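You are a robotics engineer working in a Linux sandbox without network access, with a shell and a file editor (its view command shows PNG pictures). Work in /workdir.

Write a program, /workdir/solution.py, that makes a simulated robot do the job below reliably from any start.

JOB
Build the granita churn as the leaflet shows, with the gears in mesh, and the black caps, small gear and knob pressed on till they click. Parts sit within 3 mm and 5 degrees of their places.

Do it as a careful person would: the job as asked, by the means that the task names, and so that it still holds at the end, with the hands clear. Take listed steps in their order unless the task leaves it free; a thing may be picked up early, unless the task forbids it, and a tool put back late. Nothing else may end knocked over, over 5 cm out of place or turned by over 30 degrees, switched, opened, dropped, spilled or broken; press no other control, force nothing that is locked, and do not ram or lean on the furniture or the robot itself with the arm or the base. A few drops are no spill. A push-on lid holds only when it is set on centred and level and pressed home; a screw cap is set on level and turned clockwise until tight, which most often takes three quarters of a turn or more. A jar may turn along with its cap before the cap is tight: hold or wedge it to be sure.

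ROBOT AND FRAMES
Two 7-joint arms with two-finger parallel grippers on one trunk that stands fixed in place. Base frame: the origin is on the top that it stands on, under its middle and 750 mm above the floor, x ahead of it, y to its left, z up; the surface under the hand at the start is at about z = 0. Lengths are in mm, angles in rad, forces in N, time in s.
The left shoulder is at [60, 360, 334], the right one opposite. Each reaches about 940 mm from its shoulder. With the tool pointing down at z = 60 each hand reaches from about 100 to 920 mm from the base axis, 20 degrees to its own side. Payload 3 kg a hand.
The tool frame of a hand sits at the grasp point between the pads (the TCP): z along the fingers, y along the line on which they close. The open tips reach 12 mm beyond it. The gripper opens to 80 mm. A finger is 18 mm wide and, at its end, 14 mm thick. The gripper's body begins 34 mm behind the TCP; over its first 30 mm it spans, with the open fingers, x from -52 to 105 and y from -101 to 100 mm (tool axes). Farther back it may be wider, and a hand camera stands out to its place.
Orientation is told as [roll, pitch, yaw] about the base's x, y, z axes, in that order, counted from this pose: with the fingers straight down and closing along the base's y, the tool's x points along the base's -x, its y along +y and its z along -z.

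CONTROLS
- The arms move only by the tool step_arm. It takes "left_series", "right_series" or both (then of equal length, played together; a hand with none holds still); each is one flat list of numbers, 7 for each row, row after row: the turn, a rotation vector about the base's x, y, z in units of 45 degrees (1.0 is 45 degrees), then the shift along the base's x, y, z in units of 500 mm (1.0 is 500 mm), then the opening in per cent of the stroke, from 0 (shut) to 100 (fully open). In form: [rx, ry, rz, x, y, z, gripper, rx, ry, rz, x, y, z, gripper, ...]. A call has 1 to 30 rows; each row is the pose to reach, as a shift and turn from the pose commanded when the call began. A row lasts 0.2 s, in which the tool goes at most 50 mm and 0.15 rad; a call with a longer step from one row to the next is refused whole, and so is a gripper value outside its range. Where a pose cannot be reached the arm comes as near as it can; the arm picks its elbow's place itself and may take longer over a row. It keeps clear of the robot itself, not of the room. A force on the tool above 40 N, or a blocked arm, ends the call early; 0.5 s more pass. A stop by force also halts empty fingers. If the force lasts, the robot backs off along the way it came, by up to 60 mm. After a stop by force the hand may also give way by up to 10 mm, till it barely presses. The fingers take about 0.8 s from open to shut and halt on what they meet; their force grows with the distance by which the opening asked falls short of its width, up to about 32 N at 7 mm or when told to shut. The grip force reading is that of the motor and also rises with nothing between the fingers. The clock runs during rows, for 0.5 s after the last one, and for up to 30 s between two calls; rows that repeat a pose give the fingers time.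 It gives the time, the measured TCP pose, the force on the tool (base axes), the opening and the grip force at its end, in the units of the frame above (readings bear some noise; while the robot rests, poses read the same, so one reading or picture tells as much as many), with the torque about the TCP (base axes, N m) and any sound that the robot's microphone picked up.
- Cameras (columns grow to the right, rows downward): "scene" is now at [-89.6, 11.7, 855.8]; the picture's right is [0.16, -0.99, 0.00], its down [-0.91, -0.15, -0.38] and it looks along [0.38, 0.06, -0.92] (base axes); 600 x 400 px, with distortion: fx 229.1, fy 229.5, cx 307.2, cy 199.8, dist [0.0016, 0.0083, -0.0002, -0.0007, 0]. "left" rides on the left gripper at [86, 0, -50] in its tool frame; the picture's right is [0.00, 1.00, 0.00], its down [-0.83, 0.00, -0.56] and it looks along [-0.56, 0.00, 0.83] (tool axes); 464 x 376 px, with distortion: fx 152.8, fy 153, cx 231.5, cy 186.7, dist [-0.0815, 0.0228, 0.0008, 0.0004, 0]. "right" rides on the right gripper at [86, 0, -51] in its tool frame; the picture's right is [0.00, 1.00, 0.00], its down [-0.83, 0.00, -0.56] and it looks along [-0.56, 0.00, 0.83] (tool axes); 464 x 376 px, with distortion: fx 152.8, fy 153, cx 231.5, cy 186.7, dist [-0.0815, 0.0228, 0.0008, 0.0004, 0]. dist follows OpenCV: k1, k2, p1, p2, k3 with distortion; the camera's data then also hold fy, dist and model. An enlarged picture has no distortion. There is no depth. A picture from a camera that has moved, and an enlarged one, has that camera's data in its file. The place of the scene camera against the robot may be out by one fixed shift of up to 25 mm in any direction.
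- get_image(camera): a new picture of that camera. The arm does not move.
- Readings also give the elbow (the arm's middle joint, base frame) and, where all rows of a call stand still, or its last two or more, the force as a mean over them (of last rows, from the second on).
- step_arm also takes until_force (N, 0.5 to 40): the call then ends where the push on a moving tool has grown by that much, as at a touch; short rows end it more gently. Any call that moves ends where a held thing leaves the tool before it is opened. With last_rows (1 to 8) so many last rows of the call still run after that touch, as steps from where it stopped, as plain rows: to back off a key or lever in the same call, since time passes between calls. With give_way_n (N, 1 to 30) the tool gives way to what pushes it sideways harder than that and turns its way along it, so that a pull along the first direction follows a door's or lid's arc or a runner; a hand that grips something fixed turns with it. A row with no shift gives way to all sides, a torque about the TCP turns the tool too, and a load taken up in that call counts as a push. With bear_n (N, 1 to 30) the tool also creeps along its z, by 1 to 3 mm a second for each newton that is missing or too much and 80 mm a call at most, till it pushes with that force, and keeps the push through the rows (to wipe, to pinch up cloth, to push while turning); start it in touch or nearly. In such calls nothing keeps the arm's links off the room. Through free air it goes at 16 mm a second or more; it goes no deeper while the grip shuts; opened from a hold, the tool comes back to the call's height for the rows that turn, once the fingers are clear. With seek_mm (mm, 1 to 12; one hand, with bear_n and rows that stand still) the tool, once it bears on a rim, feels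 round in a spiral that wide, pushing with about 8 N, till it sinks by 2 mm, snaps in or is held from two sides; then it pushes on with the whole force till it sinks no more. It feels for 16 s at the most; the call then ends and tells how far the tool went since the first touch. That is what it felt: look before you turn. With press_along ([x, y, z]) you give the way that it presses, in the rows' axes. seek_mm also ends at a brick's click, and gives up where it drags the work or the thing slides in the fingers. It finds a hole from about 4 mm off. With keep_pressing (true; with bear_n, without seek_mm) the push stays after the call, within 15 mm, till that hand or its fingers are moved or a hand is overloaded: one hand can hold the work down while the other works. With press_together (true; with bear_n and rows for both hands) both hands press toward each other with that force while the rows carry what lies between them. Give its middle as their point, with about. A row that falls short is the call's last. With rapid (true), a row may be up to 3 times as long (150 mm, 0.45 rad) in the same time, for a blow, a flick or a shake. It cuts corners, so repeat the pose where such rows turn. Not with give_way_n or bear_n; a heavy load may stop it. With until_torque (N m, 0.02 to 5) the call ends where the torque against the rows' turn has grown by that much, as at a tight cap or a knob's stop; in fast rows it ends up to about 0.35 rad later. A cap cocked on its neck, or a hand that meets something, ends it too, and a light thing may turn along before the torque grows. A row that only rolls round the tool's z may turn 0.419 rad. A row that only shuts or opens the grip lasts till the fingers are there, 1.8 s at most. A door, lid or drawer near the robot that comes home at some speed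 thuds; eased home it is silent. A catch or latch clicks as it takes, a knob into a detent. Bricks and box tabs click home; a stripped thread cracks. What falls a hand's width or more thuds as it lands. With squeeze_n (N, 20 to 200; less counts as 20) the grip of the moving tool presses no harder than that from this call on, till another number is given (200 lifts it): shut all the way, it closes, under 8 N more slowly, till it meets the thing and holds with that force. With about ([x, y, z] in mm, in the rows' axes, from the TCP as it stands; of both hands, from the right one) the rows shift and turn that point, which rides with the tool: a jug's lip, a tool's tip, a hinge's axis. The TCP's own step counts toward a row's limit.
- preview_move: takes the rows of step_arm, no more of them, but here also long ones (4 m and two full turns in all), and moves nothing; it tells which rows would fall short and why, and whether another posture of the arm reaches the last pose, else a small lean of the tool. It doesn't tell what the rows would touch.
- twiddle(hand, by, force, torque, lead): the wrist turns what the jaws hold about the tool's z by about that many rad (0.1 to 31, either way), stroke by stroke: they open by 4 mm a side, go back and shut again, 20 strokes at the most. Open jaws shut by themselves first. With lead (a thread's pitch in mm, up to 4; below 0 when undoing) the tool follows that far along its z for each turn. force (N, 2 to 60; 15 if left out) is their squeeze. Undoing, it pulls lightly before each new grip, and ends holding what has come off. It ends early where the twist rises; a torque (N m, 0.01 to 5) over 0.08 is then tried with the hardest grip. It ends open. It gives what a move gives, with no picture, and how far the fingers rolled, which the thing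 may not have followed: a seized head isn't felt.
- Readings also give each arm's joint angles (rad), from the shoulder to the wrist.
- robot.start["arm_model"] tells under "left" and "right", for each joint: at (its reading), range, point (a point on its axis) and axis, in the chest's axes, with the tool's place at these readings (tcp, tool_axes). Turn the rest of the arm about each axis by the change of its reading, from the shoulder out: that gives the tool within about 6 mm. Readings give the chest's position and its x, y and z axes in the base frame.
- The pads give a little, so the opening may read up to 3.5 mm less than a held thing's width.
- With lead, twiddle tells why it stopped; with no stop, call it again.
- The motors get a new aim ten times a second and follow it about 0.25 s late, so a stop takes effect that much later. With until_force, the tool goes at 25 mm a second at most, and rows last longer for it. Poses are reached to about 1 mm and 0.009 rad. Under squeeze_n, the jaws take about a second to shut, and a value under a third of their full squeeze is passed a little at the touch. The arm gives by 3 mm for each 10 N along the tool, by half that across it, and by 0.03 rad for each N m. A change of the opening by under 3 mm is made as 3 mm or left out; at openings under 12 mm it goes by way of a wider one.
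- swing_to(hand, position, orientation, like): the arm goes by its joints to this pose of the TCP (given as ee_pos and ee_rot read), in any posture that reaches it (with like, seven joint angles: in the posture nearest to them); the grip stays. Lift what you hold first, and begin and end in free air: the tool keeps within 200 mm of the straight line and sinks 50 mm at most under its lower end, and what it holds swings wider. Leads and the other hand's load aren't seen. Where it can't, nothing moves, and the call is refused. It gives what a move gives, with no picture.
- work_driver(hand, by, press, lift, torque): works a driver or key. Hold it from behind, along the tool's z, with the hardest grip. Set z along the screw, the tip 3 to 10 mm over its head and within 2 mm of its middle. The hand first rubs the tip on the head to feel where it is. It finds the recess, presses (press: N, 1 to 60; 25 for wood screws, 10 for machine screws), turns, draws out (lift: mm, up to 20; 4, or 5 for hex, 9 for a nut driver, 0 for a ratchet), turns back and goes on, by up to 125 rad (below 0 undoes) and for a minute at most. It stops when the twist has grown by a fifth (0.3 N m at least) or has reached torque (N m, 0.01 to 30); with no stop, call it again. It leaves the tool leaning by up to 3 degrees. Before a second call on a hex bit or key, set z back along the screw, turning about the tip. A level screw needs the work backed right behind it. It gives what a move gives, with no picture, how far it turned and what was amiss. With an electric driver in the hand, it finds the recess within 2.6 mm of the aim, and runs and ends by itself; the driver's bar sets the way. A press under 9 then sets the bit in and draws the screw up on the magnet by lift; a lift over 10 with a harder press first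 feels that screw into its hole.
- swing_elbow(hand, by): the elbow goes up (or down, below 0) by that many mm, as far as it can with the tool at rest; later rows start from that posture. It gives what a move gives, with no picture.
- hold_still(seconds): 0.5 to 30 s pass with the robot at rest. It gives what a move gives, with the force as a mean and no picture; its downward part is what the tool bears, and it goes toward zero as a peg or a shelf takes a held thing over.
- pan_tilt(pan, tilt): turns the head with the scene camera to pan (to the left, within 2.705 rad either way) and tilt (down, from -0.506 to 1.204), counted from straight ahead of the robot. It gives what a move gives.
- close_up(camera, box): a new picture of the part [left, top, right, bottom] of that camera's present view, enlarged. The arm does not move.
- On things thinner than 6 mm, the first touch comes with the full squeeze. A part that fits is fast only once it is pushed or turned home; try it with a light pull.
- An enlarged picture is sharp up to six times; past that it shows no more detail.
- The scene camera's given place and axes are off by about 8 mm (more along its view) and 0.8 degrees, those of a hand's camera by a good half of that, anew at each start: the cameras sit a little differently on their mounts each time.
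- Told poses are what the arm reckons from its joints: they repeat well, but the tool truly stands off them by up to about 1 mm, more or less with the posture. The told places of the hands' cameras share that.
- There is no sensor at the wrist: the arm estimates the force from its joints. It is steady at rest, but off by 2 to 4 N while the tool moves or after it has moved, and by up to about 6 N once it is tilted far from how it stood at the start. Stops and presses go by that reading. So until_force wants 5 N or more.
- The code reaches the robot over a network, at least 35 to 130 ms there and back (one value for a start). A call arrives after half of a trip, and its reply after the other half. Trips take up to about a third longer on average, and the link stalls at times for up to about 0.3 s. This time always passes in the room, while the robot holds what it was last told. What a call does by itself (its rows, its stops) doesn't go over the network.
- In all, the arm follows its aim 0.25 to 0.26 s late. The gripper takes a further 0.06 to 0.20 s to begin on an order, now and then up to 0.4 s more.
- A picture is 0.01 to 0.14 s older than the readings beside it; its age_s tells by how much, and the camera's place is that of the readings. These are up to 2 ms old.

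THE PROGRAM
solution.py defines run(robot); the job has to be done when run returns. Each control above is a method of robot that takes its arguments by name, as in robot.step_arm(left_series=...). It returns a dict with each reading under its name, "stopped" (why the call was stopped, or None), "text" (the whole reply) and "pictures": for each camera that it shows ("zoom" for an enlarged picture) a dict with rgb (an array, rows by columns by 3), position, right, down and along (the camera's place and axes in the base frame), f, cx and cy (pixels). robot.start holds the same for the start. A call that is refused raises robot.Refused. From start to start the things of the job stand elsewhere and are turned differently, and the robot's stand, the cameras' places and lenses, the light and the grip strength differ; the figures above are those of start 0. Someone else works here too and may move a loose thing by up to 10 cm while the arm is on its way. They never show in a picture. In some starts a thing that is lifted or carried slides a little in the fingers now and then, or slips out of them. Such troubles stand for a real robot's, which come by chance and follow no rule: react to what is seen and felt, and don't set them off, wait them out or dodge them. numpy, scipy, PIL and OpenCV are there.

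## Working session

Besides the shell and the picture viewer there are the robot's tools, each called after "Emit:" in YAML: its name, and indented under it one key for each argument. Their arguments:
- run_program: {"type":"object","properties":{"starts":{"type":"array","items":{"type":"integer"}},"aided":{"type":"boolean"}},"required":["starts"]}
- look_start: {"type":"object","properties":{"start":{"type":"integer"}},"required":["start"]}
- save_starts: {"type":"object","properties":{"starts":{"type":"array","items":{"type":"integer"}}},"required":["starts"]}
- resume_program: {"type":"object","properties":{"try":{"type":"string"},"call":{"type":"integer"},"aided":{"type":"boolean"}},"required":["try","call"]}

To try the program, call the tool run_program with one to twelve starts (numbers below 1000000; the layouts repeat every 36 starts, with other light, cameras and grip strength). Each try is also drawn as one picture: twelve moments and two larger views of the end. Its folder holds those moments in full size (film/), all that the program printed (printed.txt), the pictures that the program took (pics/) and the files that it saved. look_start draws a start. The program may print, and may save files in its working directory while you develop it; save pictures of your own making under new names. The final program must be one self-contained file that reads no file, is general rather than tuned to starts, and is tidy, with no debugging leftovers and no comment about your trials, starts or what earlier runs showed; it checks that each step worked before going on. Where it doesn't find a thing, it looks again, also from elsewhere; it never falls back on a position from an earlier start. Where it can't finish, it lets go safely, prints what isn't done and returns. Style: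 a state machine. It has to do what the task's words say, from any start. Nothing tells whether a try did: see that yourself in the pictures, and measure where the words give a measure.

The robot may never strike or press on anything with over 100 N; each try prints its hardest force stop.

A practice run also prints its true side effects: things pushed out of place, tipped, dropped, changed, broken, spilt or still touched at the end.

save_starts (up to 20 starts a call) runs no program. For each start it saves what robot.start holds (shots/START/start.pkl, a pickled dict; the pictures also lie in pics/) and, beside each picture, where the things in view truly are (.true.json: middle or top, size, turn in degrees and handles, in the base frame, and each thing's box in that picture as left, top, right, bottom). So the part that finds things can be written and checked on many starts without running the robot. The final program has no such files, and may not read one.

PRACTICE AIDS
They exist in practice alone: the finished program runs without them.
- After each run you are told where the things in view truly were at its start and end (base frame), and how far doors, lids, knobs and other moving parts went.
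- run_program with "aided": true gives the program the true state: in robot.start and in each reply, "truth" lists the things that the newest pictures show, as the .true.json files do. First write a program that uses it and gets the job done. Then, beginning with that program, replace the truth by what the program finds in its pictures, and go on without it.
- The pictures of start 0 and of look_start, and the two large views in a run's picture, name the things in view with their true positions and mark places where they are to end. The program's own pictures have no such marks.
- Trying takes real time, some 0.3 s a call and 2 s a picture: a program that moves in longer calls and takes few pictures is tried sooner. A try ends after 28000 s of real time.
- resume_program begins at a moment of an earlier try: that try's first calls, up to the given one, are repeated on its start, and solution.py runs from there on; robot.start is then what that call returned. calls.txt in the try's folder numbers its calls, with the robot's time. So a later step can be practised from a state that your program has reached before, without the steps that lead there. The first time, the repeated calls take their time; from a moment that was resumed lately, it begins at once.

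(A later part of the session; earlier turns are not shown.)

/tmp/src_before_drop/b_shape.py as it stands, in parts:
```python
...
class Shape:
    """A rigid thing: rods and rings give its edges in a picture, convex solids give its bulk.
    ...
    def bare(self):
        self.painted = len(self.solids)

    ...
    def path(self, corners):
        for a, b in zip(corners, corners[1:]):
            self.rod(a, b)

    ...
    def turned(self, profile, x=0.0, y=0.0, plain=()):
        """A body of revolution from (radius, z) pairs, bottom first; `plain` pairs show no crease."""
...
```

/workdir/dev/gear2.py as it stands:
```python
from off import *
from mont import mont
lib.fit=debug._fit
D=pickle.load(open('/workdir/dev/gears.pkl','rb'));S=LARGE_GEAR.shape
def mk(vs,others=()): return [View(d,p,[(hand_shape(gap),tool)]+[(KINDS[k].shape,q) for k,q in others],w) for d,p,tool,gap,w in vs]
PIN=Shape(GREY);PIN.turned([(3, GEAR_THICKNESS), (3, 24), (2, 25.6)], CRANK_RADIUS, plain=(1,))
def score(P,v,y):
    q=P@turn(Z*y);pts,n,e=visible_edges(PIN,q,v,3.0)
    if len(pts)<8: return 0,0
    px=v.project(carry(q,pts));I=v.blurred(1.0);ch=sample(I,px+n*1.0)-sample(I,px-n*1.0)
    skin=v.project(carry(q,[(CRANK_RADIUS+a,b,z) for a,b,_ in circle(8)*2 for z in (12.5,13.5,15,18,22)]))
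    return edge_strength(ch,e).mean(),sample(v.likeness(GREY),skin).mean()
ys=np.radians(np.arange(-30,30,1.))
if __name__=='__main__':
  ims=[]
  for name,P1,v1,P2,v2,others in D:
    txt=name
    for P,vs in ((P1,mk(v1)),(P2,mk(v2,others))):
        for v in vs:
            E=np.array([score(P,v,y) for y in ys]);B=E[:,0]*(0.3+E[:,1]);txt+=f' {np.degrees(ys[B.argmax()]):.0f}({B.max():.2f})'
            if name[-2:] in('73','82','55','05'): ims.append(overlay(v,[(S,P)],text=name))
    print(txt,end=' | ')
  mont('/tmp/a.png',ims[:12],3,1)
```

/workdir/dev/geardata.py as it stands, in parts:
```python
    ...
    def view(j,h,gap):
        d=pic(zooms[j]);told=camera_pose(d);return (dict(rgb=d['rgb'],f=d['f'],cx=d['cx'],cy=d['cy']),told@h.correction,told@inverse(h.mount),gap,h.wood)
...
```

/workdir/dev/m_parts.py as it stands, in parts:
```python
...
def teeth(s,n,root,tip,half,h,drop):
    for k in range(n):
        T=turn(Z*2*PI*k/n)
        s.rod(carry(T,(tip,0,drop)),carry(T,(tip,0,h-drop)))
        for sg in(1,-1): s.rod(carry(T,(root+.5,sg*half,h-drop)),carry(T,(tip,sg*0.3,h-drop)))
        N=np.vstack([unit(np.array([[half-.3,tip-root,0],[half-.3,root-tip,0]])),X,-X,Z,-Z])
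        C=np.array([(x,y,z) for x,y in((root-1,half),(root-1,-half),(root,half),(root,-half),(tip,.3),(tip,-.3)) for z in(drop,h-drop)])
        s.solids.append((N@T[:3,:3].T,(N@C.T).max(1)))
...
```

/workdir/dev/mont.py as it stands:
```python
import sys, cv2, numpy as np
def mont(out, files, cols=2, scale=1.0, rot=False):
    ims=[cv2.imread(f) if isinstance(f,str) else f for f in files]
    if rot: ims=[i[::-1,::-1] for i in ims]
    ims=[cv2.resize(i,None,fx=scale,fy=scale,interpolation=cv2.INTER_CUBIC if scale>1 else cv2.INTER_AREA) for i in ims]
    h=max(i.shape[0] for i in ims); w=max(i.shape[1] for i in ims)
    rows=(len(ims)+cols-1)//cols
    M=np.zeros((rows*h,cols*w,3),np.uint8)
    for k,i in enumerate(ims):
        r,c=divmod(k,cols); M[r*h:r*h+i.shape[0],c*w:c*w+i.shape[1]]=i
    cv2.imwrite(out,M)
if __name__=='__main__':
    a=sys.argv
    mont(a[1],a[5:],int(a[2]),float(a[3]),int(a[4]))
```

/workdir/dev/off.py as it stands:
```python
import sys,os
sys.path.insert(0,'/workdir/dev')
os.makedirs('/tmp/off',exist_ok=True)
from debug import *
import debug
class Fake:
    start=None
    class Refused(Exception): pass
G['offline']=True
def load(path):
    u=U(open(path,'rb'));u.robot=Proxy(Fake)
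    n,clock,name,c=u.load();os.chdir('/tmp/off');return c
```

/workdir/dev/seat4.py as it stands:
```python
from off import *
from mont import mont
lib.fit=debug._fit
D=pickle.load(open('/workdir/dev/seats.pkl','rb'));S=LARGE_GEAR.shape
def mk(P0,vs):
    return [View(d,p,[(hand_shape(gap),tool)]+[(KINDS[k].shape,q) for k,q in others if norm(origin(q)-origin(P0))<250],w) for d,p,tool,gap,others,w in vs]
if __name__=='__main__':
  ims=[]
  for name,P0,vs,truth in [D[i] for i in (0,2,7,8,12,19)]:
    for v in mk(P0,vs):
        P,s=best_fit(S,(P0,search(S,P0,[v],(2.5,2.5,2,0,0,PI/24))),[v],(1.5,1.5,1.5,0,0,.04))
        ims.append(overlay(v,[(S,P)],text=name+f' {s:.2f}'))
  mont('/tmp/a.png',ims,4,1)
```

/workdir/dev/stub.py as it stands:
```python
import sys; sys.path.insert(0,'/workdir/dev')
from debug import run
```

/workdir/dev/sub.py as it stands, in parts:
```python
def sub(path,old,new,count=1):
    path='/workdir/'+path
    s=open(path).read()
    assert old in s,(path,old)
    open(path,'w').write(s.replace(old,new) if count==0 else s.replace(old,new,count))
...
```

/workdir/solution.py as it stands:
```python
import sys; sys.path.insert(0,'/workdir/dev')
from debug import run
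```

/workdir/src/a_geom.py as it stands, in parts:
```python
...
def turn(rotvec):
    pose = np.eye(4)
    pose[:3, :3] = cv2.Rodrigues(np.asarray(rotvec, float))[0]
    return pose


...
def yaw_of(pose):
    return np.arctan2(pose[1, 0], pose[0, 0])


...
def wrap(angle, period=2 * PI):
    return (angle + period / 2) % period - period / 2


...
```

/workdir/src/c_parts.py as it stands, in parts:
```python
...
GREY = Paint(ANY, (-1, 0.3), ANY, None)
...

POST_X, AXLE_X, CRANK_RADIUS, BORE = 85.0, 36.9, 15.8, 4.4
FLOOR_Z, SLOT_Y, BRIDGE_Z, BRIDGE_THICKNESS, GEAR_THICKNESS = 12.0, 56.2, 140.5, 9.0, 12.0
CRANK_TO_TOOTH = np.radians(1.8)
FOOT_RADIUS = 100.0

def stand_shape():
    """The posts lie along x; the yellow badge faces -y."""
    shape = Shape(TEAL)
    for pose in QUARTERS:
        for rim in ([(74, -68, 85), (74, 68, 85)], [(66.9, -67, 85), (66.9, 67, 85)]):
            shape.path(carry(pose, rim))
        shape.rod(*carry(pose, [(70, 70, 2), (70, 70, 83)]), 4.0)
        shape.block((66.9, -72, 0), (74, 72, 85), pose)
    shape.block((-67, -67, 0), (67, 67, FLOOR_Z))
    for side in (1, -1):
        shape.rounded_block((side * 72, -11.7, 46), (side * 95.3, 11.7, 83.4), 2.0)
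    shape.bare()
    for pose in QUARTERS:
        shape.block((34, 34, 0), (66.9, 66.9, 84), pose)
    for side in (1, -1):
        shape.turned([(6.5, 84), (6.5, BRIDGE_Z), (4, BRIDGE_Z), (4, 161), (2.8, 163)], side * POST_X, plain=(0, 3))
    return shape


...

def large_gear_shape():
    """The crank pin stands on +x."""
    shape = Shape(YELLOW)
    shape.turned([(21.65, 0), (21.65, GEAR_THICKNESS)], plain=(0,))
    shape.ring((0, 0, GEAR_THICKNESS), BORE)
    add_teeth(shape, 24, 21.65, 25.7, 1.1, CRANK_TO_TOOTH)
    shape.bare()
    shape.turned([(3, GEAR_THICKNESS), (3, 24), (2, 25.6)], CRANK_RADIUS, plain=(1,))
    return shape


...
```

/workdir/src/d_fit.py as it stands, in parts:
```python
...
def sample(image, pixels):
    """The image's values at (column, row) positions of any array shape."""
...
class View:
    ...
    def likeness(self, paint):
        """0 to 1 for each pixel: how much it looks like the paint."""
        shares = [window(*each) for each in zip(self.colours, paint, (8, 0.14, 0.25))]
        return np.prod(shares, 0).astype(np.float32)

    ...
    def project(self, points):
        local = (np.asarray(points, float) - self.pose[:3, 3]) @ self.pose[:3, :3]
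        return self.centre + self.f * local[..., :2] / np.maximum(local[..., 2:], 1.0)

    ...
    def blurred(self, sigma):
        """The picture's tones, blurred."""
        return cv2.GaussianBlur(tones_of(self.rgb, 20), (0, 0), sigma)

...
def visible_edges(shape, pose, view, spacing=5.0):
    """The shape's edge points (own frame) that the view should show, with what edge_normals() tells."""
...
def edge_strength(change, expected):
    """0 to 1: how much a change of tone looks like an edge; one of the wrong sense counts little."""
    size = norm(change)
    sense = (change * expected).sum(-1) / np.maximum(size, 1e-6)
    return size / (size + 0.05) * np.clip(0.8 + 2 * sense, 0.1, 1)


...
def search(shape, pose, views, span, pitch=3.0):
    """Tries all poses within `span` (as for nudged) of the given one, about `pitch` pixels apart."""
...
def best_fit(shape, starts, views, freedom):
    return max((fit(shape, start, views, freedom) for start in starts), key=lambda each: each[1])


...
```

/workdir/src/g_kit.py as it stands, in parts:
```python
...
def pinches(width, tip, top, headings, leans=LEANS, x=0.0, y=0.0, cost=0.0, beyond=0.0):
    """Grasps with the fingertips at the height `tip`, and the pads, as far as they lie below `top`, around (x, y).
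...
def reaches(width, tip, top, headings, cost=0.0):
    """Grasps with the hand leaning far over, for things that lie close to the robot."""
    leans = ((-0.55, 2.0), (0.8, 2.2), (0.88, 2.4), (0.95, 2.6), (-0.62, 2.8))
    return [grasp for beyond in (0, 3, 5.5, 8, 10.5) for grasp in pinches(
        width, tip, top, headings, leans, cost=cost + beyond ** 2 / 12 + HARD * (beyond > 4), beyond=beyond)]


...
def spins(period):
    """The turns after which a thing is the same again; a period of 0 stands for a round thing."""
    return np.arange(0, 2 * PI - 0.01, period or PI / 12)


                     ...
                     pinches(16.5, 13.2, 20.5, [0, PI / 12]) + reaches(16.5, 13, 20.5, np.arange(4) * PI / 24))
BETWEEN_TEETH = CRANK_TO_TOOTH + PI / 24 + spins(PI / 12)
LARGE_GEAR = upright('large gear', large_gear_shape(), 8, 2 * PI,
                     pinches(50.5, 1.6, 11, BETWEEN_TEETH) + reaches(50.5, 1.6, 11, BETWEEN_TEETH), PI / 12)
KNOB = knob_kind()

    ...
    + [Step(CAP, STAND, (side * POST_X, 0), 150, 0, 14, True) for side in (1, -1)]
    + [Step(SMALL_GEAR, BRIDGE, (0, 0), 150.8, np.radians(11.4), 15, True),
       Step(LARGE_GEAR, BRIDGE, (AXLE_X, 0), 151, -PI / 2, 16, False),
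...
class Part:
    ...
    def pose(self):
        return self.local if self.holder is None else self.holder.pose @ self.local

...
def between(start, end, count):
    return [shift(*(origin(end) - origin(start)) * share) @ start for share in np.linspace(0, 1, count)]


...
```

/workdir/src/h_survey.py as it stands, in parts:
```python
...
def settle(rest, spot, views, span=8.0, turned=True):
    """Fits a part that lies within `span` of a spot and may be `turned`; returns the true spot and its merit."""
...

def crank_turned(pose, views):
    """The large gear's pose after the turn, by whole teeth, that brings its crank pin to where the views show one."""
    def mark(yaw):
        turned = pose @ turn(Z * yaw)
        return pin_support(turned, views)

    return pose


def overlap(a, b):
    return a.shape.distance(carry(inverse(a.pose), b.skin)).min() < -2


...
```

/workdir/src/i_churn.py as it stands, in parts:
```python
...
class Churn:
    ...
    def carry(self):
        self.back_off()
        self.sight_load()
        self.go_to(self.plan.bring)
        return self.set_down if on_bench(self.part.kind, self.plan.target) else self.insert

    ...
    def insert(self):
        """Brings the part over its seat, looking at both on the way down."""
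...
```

```bash
cd /workdir && cat src/f_hand.py && cat dev/debug.py | head -150
```

```text
# ---------------------------------------------------------------- driving the hands

FINEST_PIXEL = 0.17  # mm; the shapes are no truer than that


class Trouble(Exception):
    """A step did not go as planned; the state machine decides what to do about it."""


class NoWay(Trouble):
    """An arm found no clear way to where it should go."""


class FellShort(Trouble):
    """An arm could not go all the way."""


class Lost(Trouble):
    """A part is not where it should be."""


class StandMoved(Trouble):
    """The stand is not where it was."""


class Hand:
    """One arm with its gripper and camera."""

    STROKE = 80.0

    def __init__(self, robot, name):
        self.robot, self.name, self.reading = robot, name, robot.start
        self.arm = Arm(robot.start['arm_model'][name], robot.start['chest position'])
        self.lens = robot.start['pictures'][name]
        self.mounts = [inverse(self.pose) @ camera_pose(self.lens)]
        self.correction, self.aimed = np.eye(4), False
        self.opening = self.STROKE
        self.load, self.held_gap = np.zeros((0, 4)), 0.0
        self.clicks, self.wood = 0, None

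    @property
    def pose(self):
        pose = shift(*self.reading[self.name + '_ee_pos'])
        pose[:3, :3] = Rotation.from_euler('xyz', self.reading[self.name + '_ee_rot']).as_matrix()
        return pose @ POINTING_DOWN

    @property
    def joints(self):
        return np.array(self.reading[self.name + '_joint angles'])

    @property
    def gap(self):
        return self.reading[self.name + '_finger_gap']

    @property
    def force(self):
        return np.array(self.reading[self.name + '_force'])

    @property
    def clearance(self):
        """How far the gripper is above the bench."""
        return carry(self.pose, hand_corners(round(self.gap)))[:, 2].min()

    @property
    def mount(self):
        """Where the camera is told to sit on the tool, averaged over the readings."""
        mount = shift(*np.median([origin(pose) for pose in self.mounts], 0))
        mount[:3, :3] = Rotation.from_matrix([pose[:3, :3] for pose in self.mounts]).mean().as_matrix()
        return mount

    def take_on(self, points):
        """From now on the hand carries a thing with these points (tool frame)."""
        self.load, self.held_gap = as_balls(thinned(points, 20), 12.0), self.gap

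    def unload(self):
        self.load, self.held_gap = np.zeros((0, 4)), 0.0

    def note(self, reading):
        self.reading = reading
        self.clicks += any(word in str(reading.get('heard')) for word in ('snap', 'click'))
        if self.gap < max(self.held_gap - 5, self.held_gap / 2):
            self.unload()
            raise Lost(f'the {self.name} hand has lost its load')
        return reading

    def series(self, steps):
        return {self.name + '_series': [float(value) for step in steps for value in (
            *np.divide(step[3:], PI / 4), *np.divide(step[:3], 500), 100 * self.opening / self.STROKE)]}

    def steps_to(self, poses):
        return [np.r_[origin(pose) - origin(self.pose), rotvec_between(self.pose, pose)] for pose in poses]

    def can_follow(self, poses):
        """Whether the robot itself finds the way through these poses in reach."""
        return 'every row is in reach' in self.robot.preview_move(**self.series(self.steps_to(poses)))['text']

    def rows(self, steps, **options):
        """Plays steps (shift, turn) from the commanded pose; tells whether all of them were played."""
        reading = self.note(self.robot.step_arm(**self.series(steps), **options))
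        if any('out of reach' in key for key in reading):
            raise FellShort(f'the {self.name} arm fell short of its pose')
        return not reading['stopped']

    def slide(self, way, turning=(0, 0, 0), pace=30.0, **options):
        """Moves the tool by `way` in a straight line, `pace` mm to a row; tells whether nothing stopped it."""
        count = max(1, int(np.ceil(max(norm(way) / pace, norm(turning) / 0.11))))
        step = np.r_[way, turning] / count
        return all(self.rows(np.outer(np.arange(1, min(30, count - done) + 1), step), **options)
                   for done in range(0, count, 30))

    def move(self, pose, **options):
        if not self.slide(origin(pose) - origin(self.pose), rotvec_between(self.pose, pose), **options):
            raise Trouble(f'the {self.name} hand was stopped on its way')

    def align(self, pose, points):
        """Moves to a pose and takes up what the arm lags, till `points` (tool frame) are over their places."""
        for _ in range(4):
            self.move(pose)
            if norm((carry(pose, points) - carry(self.pose, points))[:, :2]).max() < 0.6:
                break

    def grip(self, opening, **options):
        self.opening = float(np.clip(opening, 0, self.STROKE))
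        self.rows(np.zeros((1, 6)), **options)

    def wait(self, seconds=0.5):
        self.note(self.robot.hold_still(seconds=seconds))

    def travel(self, goal, room):
        """Goes by the joints to a posture, on a way that is clear of the room."""
        for _ in range(3):
            start = self.joints
            for way in itertools.islice(room.routes(self.arm, start, goal, self.load), 4):
                postures = [joints for begin, end in zip([start] + way, way) for joints in np.linspace(
                    begin, end, 2 + int(np.abs(end - begin)[:6].max()))[1:]]
                if all(self.swing(joints) or self.glide(joints) for joints in postures):
                    return
                if np.abs(self.joints - start).max() > 0.05:
                    break
            else:
                break
        raise NoWay(f'the {self.name} arm found no clear way')

    def swing(self, joints):
        """Has the robot swing the arm to a posture; tells whether it would."""
        pose = self.arm.tool(joints)
        angles = Rotation.from_matrix((pose @ POINTING_DOWN)[:3, :3]).as_euler('xyz')
        try:
            reading = self.robot.swing_to(hand=self.name, position=origin(pose).tolist(), orientation=angles.tolist(),
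                                          like=joints.tolist())
        except self.robot.Refused:
            return False
        if self.note(reading)['stopped']:
            raise Trouble(f'the {self.name} arm was stopped on its way: {reading["stopped"]}')
        return True

    def glide(self, joints):
        """The same by rows, which the robot plays closer to its trunk than it will swing."""
        count = 1 + int(np.abs(joints - self.joints).sum() / 0.05)
        poses = [self.arm.tool(each) for each in np.linspace(self.joints, joints, count + 1)[1:]]
        for done in range(0, count, 30):
            if not self.can_follow(poses[done:done + 30]):
                return False
            if not self.rows(self.steps_to(poses[done:done + 30])):
                raise Trouble(f'the {self.name} arm was stopped on its way')
        return True

    def view(self, picture):
        told = camera_pose(picture)
        self.mounts = self.mounts[-40:] + [inverse(self.pose) @ told]
        tool = told @ inverse(self.mount)
        view = View(picture, told @ self.correction, [(hand_shape(round(self.gap)), tool)], self.wood)
        view.hand, view.told, view.tool = self, told, tool
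        return view

    def look_wide(self):
        return self.view(self.robot.get_image(camera=self.name)['pictures'][self.name])

    def look(self, box):
        box = [int(round(value)) for value in box]
        return self.view(self.robot.close_up(camera=self.name, box=box)['pictures']['zoom'])

    def look_at(self, points, margin):
        """An enlarged picture that takes in the points and `margin` mm around them."""
        lens = self.lens
        local = carry(inverse(self.pose @ self.mount @ self.correction), np.atleast_2d(points))
        depth = np.maximum(local[:, 2:], 30)
        flat = np.clip(local[:, :2] / depth, -1.6, 1.6)
        square = (flat ** 2).sum(1, keepdims=True)
        bulge = 1 + lens['dist'][0] * square + lens['dist'][1] * square ** 2
        pixels = (lens['cx'], lens['cy']) + lens['f'] * flat * bulge
        extra = lens['f'] * margin / depth * np.sqrt(1 + square)
        size = np.array(lens['rgb'].shape[1::-1])
        low, high = (pixels - extra).min(0), (pixels + extra).max(0)
        half = size / 2 * np.clip(((high - low) / size).max(), max(1 / 6, FINEST_PIXEL * lens['f'] / depth.mean()), 1)
        middle = np.clip((low + high) / 2, half, size - half)
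        return self.look(np.r_[middle - half, middle + half])
"""Development wrapper: logs, overlays and checkpoints around the state machine."""
import sys,os,time,glob,pickle,traceback,copy
sys.path.insert(0,'/workdir/dev')
import lib
from lib import *
import ctypes
cv2.setNumThreads(1)
    for _n in ('openblas_set_num_threads','openblas_set_num_threads64_','scipy_openblas_set_num_threads64_','scipy_openblas_set_num_threads'):
        try: getattr(ctypes.CDLL(_l),_n)(1)
        except AttributeError: pass
np.set_printoptions(precision=2,suppress=True,linewidth=200)
STATES='inspect trim_margins make_room tug centre retake resume seek route push_home rise survey find_stand calibrate map_bench choose approach grasp carry insert lower release check press recover give_up finish set_down seek_part seek_stand review redo'.split()
LOG=[];G={'n':0,'clock':0,'state':'','truth':[]}
def log(*a):
    with open('log.txt','a') as f: print(f"{G['clock']:6.1f}",*a,file=f)
def p6(T): return np.r_[origin(T),np.degrees(Rotation.from_matrix(T[:3,:3]).as_euler('xyz'))].round(2)
def short(t):
    t=str(t or '');i=t.find('; the commanded pose');return (t[:i] if i>0 else t)[:260].replace('the force on the tool changed by as much as was asked','TOUCH')
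def true_near(part):
    m=(part.skin.min(0)+part.skin.max(0))/2
    t=[x for x in G['truth'] if 'centre' in x]
    if t:
        x=min(t,key=lambda x:norm(np.array(x['centre'])-m));return f"mine {m.round(1)} true {x['centre']} yaw {x['yaw']} tilt {x['tilt']} z {x['foot_top_z']}"
    return ''
SEEN={}
def track(truth):
    c=G.get('churn');held=c and c.plan and c.hand.held_gap and c.part
    for t in truth:
        if 'centre' not in t: continue
        p=np.array(t['centre']);old=SEEN.setdefault(t['name'],[])
        if held and norm(p-(held.skin.min(0)+held.skin.max(0))/2)<12 and p[2]>held.shape.skin[:,2].max()/2+3:
            e=p-(held.skin.min(0)+held.skin.max(0))/2
            if norm(e)>2.2 or abs(t['tilt']-np.degrees(tilt_of(held.pose)))>2.5: log('     HELD off',t['name'],e.round(1),'tilt',t['tilt'],round(np.degrees(tilt_of(held.pose))))
            continue
        if not any(norm(p-q)<3 for q,_ in old):
            if G['state'] not in('survey',) : log('     NEW',t['name'],t['centre'],t['yaw'],t['tilt'],'was',[q.astype(int).tolist() for q,_ in old][-4:] if len(old)<7 else '')
            old.append((p,t))
class Proxy:
    def __init__(s,r): s._r=r;s.start=r.start;s.Refused=r.Refused
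    def __getattr__(s,name):
        f=getattr(s._r,name)
        def call(**k):
            if time.time()-T0>1500: raise Watchdog()
            try: r=f(**k)
            except s.Refused as e: log('   REFUSED',name,str(e)[:200],np.round(k.get('position',0)),np.round(k.get('like',0),2));raise
            G['n']+=1
            if 'clock' in r: G['clock']=r['clock']
            if r.get('truth') and name in('get_image','close_up'): G['truth']=r['truth'];track(r['truth'])
            if name in('step_arm','swing_to','hold_still'):
                h=k.get('hand') or ('left' if 'left_series' in k else 'right')
                ser=k.get(h+'_series');opt={a:b for a,b in k.items() if a not in(h+'_series','hand','position','orientation','like')}
                extra={a:b for a,b in r.items() if not a.startswith(('left_','right_','chest','head','truth','text','pictures','clock','stopped','left joints allow','right joints allow'))}
                log('  ',name[:5],h[0],(len(ser)//7,(np.array(ser[-4:-1])*500).round(1).tolist(),round(ser[-1]*.8)) if ser else '',opt or '','->',r[h+'_ee_pos'],'F',r[h+'_force'],'gap',r[h+'_finger_gap'],short(r['stopped']),extra or '')
            elif name=='preview_move' and 'every row' not in r['text']: log('   preview',r['text'][:300])
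            return r
        return call
def save(view,items,text):
    os.makedirs('dbg',exist_ok=True)
    cv2.imwrite(f"dbg/{G['clock']:06.1f}_{len(os.listdir('dbg')):03d}_{G['state']}.jpg",overlay(view,items,text=text),[cv2.IMWRITE_JPEG_QUALITY,92])
_fit=lib.fit
def fit_(shape,pose,views,freedom,*a,**k):
    p,s=_fit(shape,pose,views,freedom,*a,**k)
    if sys._getframe(1).f_code.co_name not in('settle',):
        d=inverse(pose)@p;log('     fit',sys._getframe(1).f_code.co_name,p6(d),round(s,2))
        for v in views[:2]: save(v,[(shape,p)],f"{G['clock']:.0f} {G['state']} {s:.2f}")
    return p,s
lib.fit=fit_
_settle=lib.settle
def settle_(rest,spot,views,span=8.0,turned=True):
    p,m=_settle(rest,spot,views,span,turned)
    if sys._getframe(1).f_code.co_name=='sight_loose':
        log('     settle',p6(inverse(spot)@p)[[0,1,5]],'at',p6(p)[[0,1,5]],round(m,2));save(views[0],[(rest.shape,p)],f"{G['clock']:.0f} {G['state']} {m:.2f}")
    return p,m
lib.settle=settle_
_cand=lib.candidates
def cand_(rests,views,count):
    kind=next(k for k in KINDS.values() if rests[0] is k.rests[0])
    f=_cand(rests,views,count);log('     cand',kind.name,[(round(float(m),2),kind.rests.index(r),p6(s)[[0,1,5]].round().astype(int).tolist()) for m,r,s in f[:count+2+2*(len(rests)>1)]]);return f
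lib.candidates=cand_
_id=lib.identify
def id_(kind,views,near):
    m,r,s=_id(kind,views,near);log('     identify',kind.name,len(views),round(m,2),r and (kind.rests.index(r),p6(s)))
    if r:
        for v in views: save(v,[(r.shape,s)],f"{G['clock']:.0f} id {m:.2f}")
    return m,r,s
lib.identify=id_
KINDS={k.name:k for k in vars(lib).values() if isinstance(k,Kind)}
TRUNK=Trunk([(60,-360,334),(60,360,334)])
class P(pickle.Pickler):
    def persistent_id(s,o):
        if isinstance(o,Proxy): return 'robot'
        if isinstance(o,View): return 'none'
        if isinstance(o,Trunk): return 'trunk'
        if isinstance(o,Kind): return ('kind',o.name)
        if isinstance(o,(Rest,Shape)):
            for k in KINDS.values():
                if o is k.shape: return ('shape',k.name)
                for i,r in enumerate(k.rests):
                    if o is r: return ('rest',k.name,i)
            if isinstance(o,Shape): return 'trunk'
class U(pickle.Unpickler):
    def persistent_load(s,i):
        if i=='robot': return s.robot
        if i=='none': return None
        if i=='trunk': return TRUNK
        k=KINDS[i[1]];return k if i[0]=='kind' else k.shape if i[0]=='shape' else k.rests[i[2]]
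def wrapstate(name):
    f=getattr(Churn,name)
    def g(self):
        G['state']=name;G['churn']=self;t=time.process_time()
        log('STATE',name,len(self.built),self.part.kind.name if self.plan else '','calls',G['n'])
        if name in('choose','insert','lower','check','carry','recover','seek') and self.parts[1:] and not G.get('offline'):
            os.makedirs('ck',exist_ok=True);failed,self.failed=self.failed,self.failed and self.failed.__name__
            with open(f"ck/{G['n']:04d}_{name}.pkl",'wb') as o: P(o).dump((G['n'],G['clock'],name,self))
            self.failed=failed
        if name=='choose' and not G.get('offline') and open('/workdir/dev/mode.txt').read().strip()=='survey': return None
        if name=='map_bench' and not G.get('offline'):
            with open('views.pkl','wb') as o: pickle.dump([[(dict(rgb=v.rgb,f=v.f,cx=v.centre[0],cy=v.centre[1]),v.pose,v.tool,v.wood) for v in vs] for vs in (self.close_views,self.wide_views)]+[SEEN],o)
        try: r=f(self)
        except (Trouble,self.robot.Refused) as e: log('TROUBLE',e);raise
        if name in('choose','route') and self.plan and r in(self.approach,self.carry):
            pl=self.plan;log('     plan',self.part.kind.name,pl.hand.name,'cost',round(pl.cost,2),'grasp',round(pl.grasp.width),round(pl.grasp.cost,1),'fetch',round(pl.fetch.cost,2),p6(pl.fetch.poses[2]@POINTING_DOWN).round(),'bring',round(pl.bring.cost,2),p6(pl.bring.poses[2]@POINTING_DOWN).round(),'cpu',round(time.process_time()-t,1))
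        if name=='calibrate': log('     stand',p6(self.stand.pose),[p6(h.correction) for h in self.hands],'walls',self.walls)
        if name=='check': log('     local',self.part.kind.name,p6(self.part.local),'merit',G.get('merit'),true_near(self.part)[:230])
        if name=='map_bench':
            from data import cloud_pic
            cv2.imwrite('cloud.png',cloud_pic(np.vstack([self.clutter[:,:3]]+[p.skin for p in self.parts])))
            for p in self.parts:
                m=(p.skin.min(0)+p.skin.max(0))/2;d=[(round(norm(m-q)),n) for n,l in SEEN.items() for q,_ in l]
                if d and min(d)[0]>6: log('     MISPLACED',p.kind.name,m.round(),min(d))
            if len(self.parts)<14: log('     MISSING',14-len(self.parts))
        return r
    g.__name__=name;setattr(Churn,name,g)
_sb=Churn.sight_built
def sb_(self):
    m=_sb(self);G['merit']=round(m,2);return m
Churn.sight_built=sb_
_ec=lib.edge_count
def ec_(*a):
    n=_ec(*a);log('     edges',n);return n
lib.edge_count=ec_
for n in STATES:
    if hasattr(Churn,n): wrapstate(n)
_carry=Churn.carry
def carry_(self):
    drops=G.setdefault('drops',[] if G.get('offline') else open('/workdir/dev/drops.txt').read().strip().split(','))
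    if self.part.kind.name in drops and self.hand.pose[2,3]<self.retreat[0]-3:
        drops.remove(self.part.kind.name);hand=self.hand;dice=np.random.default_rng(int(abs(hand.pose[0,3])*1000))
        hand.slide(Z*dice.uniform(45,100),turning=np.r_[dice.normal(size=2)*.09,0]);log('FORCED DROP',self.part.kind.name)
```

```bash
cd /workdir && cat > /tmp/e1.py <<'EOF'
import sys;sys.path.insert(0,'/workdir/dev')
from sub import *
sub('src/c_parts.py',"POST_X, AXLE_X, CRANK_RADIUS, BORE = 85.0, 36.9, 15.8, 4.4","POST_X, AXLE_X, CRANK_RADIUS, BORE = 85.0, 36.9, 15.6, 4.4")
sub('src/c_parts.py',"CRANK_TO_TOOTH = np.radians(1.8)\n","CRANK_TO_TOOTH = PI / 24\n")
sub('src/c_parts.py','''    shape.bare()
    shape.turned([(3, GEAR_THICKNESS), (3, 24), (2, 25.6)], CRANK_RADIUS, plain=(1,))
    return shape
''','''    shape.bare()
    return with_crank_pin(shape)
''')
sub('src/c_parts.py','''def large_gear_shape():
    """The crank pin stands on +x."""
''','''def with_crank_pin(shape):
    shape.turned([(2.95, GEAR_THICKNESS), (2.95, 24.3), (2.2, 25.9)], CRANK_RADIUS, plain=(1,))
    return shape


def large_gear_shape():
    """The crank pin stands on +x, between two teeth."""
''')
sub('src/g_kit.py',"BETWEEN_TEETH = CRANK_TO_TOOTH + PI / 24 + spins(PI / 12)\n","")
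sub('src/g_kit.py',"pinches(50.5, 1.6, 11, BETWEEN_TEETH) + reaches(50.5, 1.6, 11, BETWEEN_TEETH), PI / 12)\n","pinches(50.5, 1.6, 11, spins(PI / 12)) + reaches(50.5, 1.6, 11, spins(PI / 12)), PI / 12)\nCRANK_PIN = with_crank_pin(Shape(GREY))\n")
sub('src/g_kit.py',"150.8, np.radians(11.4), 15","150.8, 0, 15")
between('src/h_survey.py','def crank_turned','def overlap','''def pin_mark(pose, view):
    """0 to 1: how well a view bears out the crank pin of a large gear in this pose."""
    points, normals, expected = visible_edges(CRANK_PIN, pose, view, 3.0)
    if len(points) < 8:
        return 0.0
    pixels, image = view.project(carry(pose, points)), view.blurred(1.0)
    edges = edge_strength(sample(image, pixels + normals) - sample(image, pixels - normals), expected).mean()
    return edges * (0.3 + sample(view.likeness(GREY), view.project(carry(pose, CRANK_PIN.skin))).mean())


def crank_turned(pose, views):
    """The large gear's pose after the turn that brings its crank pin to where the views show one."""
    yaws = wrap(np.arange(0, 2 * PI, 0.02))
    marks = np.array([np.mean([pin_mark(pose @ turn(Z * yaw), view) for view in views]) for yaw in yaws])
    return pose @ turn(Z * yaws[np.argmax(marks - 0.1 * np.minimum(np.abs(yaws), 0.5))])


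''')
EOF
python3 /tmp/e1.py && cat dev/lib.py | head -20 && cat > dev/seat6.py <<'EOF'
from seat4 import *
import time
ys=np.radians(np.arange(-180,180,1.))
for name,P0,vs,truth in D:
    txt=name;P0=P0@turn(Z*np.radians(-5.7))
    for v in mk(P0,vs):
        P,s=best_fit(S,(P0,search(S,P0,[v],(2.5,2.5,2,0,0,PI/24))),[v],(1.5,1.5,1.5,0,0,.04))
        t=time.time();B=np.array([pin_mark(P@turn(Z*y),v) for y in ys]);t=time.time()-t;k=B.argmax();far=np.abs(wrap(ys-ys[k]))>.3
        Q=crank_turned(P,[v]);pin=carry(Q,[CRANK_RADIUS,0,0])
        txt+=f' | s{s:.2f} fit {np.degrees(wrap(yaw_of(P)-yaw_of(P0))):.0f} pin {np.degrees(ys[k]):.0f} {B[k]:.2f}/{B[far].max():.2f} ->{np.degrees(wrap(yaw_of(Q)-yaw_of(P))):.0f}'
        if truth is not None: txt+=f' err {(pin-truth)[:2].round(1)}'
    print(txt,round(t,2))
EOF
cd dev && python3 seat6.py
```

```text
import glob,sys,pickle
sys.path.insert(0,'/workdir/dev')
for _f in sorted(glob.glob('/workdir/src/*.py')):
    exec(compile(open(_f).read(),_f,'exec'))
from mont import mont
def tool_of(state,h):
    T=np.eye(4);T[:3,:3]=Rotation.from_euler('xyz',state[h+'_ee_rot']).as_matrix();T=T@POINTING_DOWN;T[:3,3]=state[h+'_ee_pos'];return T
def overlay(view,items,scale=1,flip=True,spacing=4,text=''):
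    im=(255*(view.rgb[:,:,::-1]/255.)**0.75).astype(np.uint8)
    im=cv2.resize(im,None,fx=scale,fy=scale,interpolation=cv2.INTER_CUBIC)
    for shape,pose in items:
        pts,n,ex=visible_edges(shape,pose,view,spacing)
        for u,e in zip((view.project(carry(pose,pts))+0.5)*scale-0.5,ex):
            cv2.circle(im,(int(round(u[0]*16)),int(round(u[1]*16))),10,(255,0,255) if e.any() else (0,255,0),-1,cv2.LINE_AA,4)
    if flip: im=im[::-1,::-1].copy()
    if text: cv2.putText(im,text,(3,14),0,0.5,(0,255,0),1)
    return im
def ba(build,dims,free_dims,poses,obs,mounts,pose_free=(0,1,5),reaches=(12,8,5,3,2,2,1.5),verbose=True,mount_sig=(5,5,5,.01,.01,.01),view_sig=None):
    """obs: (view, told camera pose, mount key or None, pose index). dims measured with poses and mounts."""
    dims=dict(dims);poses=[p.copy() for p in poses];mounts=dict(mounts)
037_start77 | s0.75 fit -2 pin 16 0.60/0.40 ->16 | s0.78 fit -2 pin 16 0.87/0.47 ->16 1.1
037_start80 | s0.80 fit -1 pin 0 0.58/0.29 ->0 err [-0.3  1.5] | s0.80 fit 1 pin 0 0.78/0.34 ->0 err [-0.5  1.5] 1.13
039_start73 | s0.68 fit -2 pin 17 0.61/0.39 ->17 err [ 0.7 -1.5] | s0.70 fit -2 pin 18 0.78/0.59 ->17 err [ 1.  -1.6] 1.12
039_start74 | s0.74 fit -0 pin 1 0.47/0.29 ->1 err [0.5 0.6] | s0.76 fit 2 pin -1 0.63/0.38 ->-0 err [0.2 0.5] 1.14
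039_start89 | s0.81 fit 1 pin 1 0.48/0.26 ->0 err [-2.3 -0.7] | s0.82 fit 1 pin 0 0.65/0.38 ->-0 err [-2.4 -0.7] 1.22
039_start89 | s0.79 fit -1 pin 2 0.46/0.26 ->1 err [-2.3 -0.6] 1.26
039_start90 | s0.76 fit 3 pin -1 0.40/0.21 ->-1 err [-1.1 -0.7] | s0.76 fit 3 pin -1 0.58/0.36 ->-0 err [-0.6 -1.1] 1.09
040_start105 | s0.83 fit -0 pin 0 0.49/0.31 ->0 err [-0.1  2.2] | s0.80 fit -0 pin 0 0.61/0.43 ->0 err [0.  2.3] 1.27
040_start82 | s0.70 fit -1 pin 0 0.54/0.16 ->0 err [ 0.  -1.2] | s0.62 fit 0 pin 0 0.51/0.31 ->-0 err [-0.1 -1.4] 1.16
040_start91 | s0.79 fit -1 pin 2 0.53/0.42 ->2 err [0.2 1.7] | s0.71 fit 0 pin -2 0.45/0.34 ->-1 err [0.6 2.1] 1.15
040_start93 | s0.74 fit -0 pin 2 0.49/0.23 ->0 err [1.1 0.1] | s0.75 fit 2 pin 1 0.71/0.37 ->-0 err [ 1.2 -0.1] 1.17
043_start64 | s0.75 fit -2 pin 1 0.51/0.25 ->1 err [0.  1.8] | s0.69 fit -2 pin 0 0.66/0.42 ->0 err [-0.1  2. ] 1.24
043_start66 | s0.72 fit -1 pin 16 0.51/0.32 ->16 | s0.60 fit -1 pin 18 0.72/0.29 ->17 1.12
043_start68 | s0.74 fit -0 pin -1 0.62/0.37 ->0 1.16
043_start71 | s0.74 fit -0 pin -1 0.59/0.49 ->-0 err [-1.3 -2.1] 1.19
044_start101 | s0.76 fit -1 pin 16 0.49/0.29 ->15 | s0.74 fit 1 pin 14 0.74/0.37 ->14 1.17
044_start123 | s0.81 fit 0 pin 0 0.54/0.37 ->-0 err [-0.3  1.3] | s0.81 fit -2 pin 1 0.76/0.39 ->1 err [0.  1.3] 1.39
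045_start147 | s0.74 fit -2 pin 1 0.65/0.46 ->1 err [-2.9 -1. ] | s0.81 fit 1 pin -2 0.76/0.55 ->-1 err [-2.8 -0.5] 1.13
045_start149 | s0.70 fit 2 pin 14 0.58/0.25 ->14 err [ 0.1 -0.3] | s0.65 fit -0 pin 16 0.72/0.37 ->16 err [-0.1 -0.9] 1.2
045_start151 | s0.63 fit -1 pin 16 0.49/0.24 ->16 err [ 1.  -2.7] | s0.64 fit 2 pin 14 0.70/0.40 ->14 err [ 1.  -2.3] 1.27
045_start153 | s0.79 fit 0 pin -1 0.43/0.20 ->-0 err [-0.5 -0.5] | s0.80 fit 0 pin 0 0.73/0.57 ->0 err [-0.4 -0.6] 1.31
045_start155 | s0.76 fit -1 pin 17 0.56/0.18 ->17 | s0.69 fit 2 pin 13 0.68/0.34 ->14 1.17
045_start175 | s0.69 fit -1 pin -44 0.45/0.17 ->-45 1.15
045_start175 | s0.66 fit -3 pin -15 0.50/0.20 ->-15 | s0.59 fit -5 pin -19 0.57/0.38 ->-20 1.14
045_start175 | s0.73 fit -1 pin 1 0.51/0.21 ->1 | s0.78 fit 1 pin -1 0.67/0.42 ->-0 1.12
```

```bash
cd /workdir/dev && cat > gear3.py <<'EOF'
from gear2 import *
R=LARGE_GEAR.rests[0]
for name,P1,v1,P2,v2,others in D:
    txt=name
    vs=mk(v1)
    P,m=settle(R,P1@turn(Z*np.radians(-5.7)),vs,8,True)
    Q=crank_turned(P,vs)
    txt+=f' bench settle {np.degrees(wrap(yaw_of(P)-yaw_of(P1))):.0f} m{m:.2f} pin {np.degrees(wrap(yaw_of(Q)-yaw_of(P))):.0f}'
    vs=mk(v2,others);P2=P2@turn(Z*np.radians(-5.7))
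    Q=crank_turned(P2,vs)
    txt+=f' | built pin {np.degrees(wrap(yaw_of(Q)-yaw_of(P2))):.0f}'
    print(txt)
EOF
python3 gear3.py
```

```text
/039_start72 bench settle -6 m0.76 pin -0 | built pin -1
/039_start73 bench settle 6 m0.87 pin 0 | built pin 15
/039_start74 bench settle -6 m0.81 pin -1 | built pin 0
/039_start89 bench settle -7 m0.84 pin 1 | built pin -1
/039_start90 bench settle -6 m0.76 pin 1 | built pin -0
040_start105 bench settle -6 m0.86 pin -1 | built pin 0
040_start106 bench settle -6 m0.81 pin 1 | built pin 0
/040_start78 bench settle 9 m0.78 pin -0 | built pin 15
/040_start82 bench settle -6 m0.80 pin 2 | built pin 0
/040_start91 bench settle -6 m0.84 pin -1 | built pin -1
/040_start93 bench settle -7 m0.79 pin -0 | built pin 0
/043_start63 bench settle -4 m0.77 pin -1 | built pin 0
/043_start64 bench settle -5 m0.78 pin -2 | built pin -1
/043_start66 bench settle 8 m0.67 pin 1 | built pin 15
/043_start68 bench settle -4 m0.81 pin -1 | built pin 1
/043_start71 bench settle -5 m0.73 pin -0 | built pin -1
044_start101 bench settle 9 m0.80 pin -0 | built pin 14
044_start123 bench settle -6 m0.82 pin -2 | built pin -1
/044_start66 bench settle -7 m0.76 pin 1 | built pin 2
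/044_start94 bench settle -6 m0.79 pin -0 | built pin 1
045_start147 bench settle -6 m0.78 pin 1 | built pin -0
045_start149 bench settle 9 m0.73 pin -1 | built pin 15
045_start151 bench settle 10 m0.82 pin 0 | built pin 15
045_start153 bench settle 9 m0.82 pin -15 | built pin 0
045_start155 bench settle 9 m0.80 pin -0 | built pin 16
045_start157 bench settle -6 m0.83 pin 0 | built pin 1
045_start175 bench settle -6 m0.82 pin -2 | built pin -1
```

```bash
cd /workdir && cp dev/stub.py solution.py && cat dev/mode.txt && cat dev/drops.txt && cat dev/resume.txt
```

```text
full

/workdir/runs/018_start0/ck/0441_choose.pkl
```

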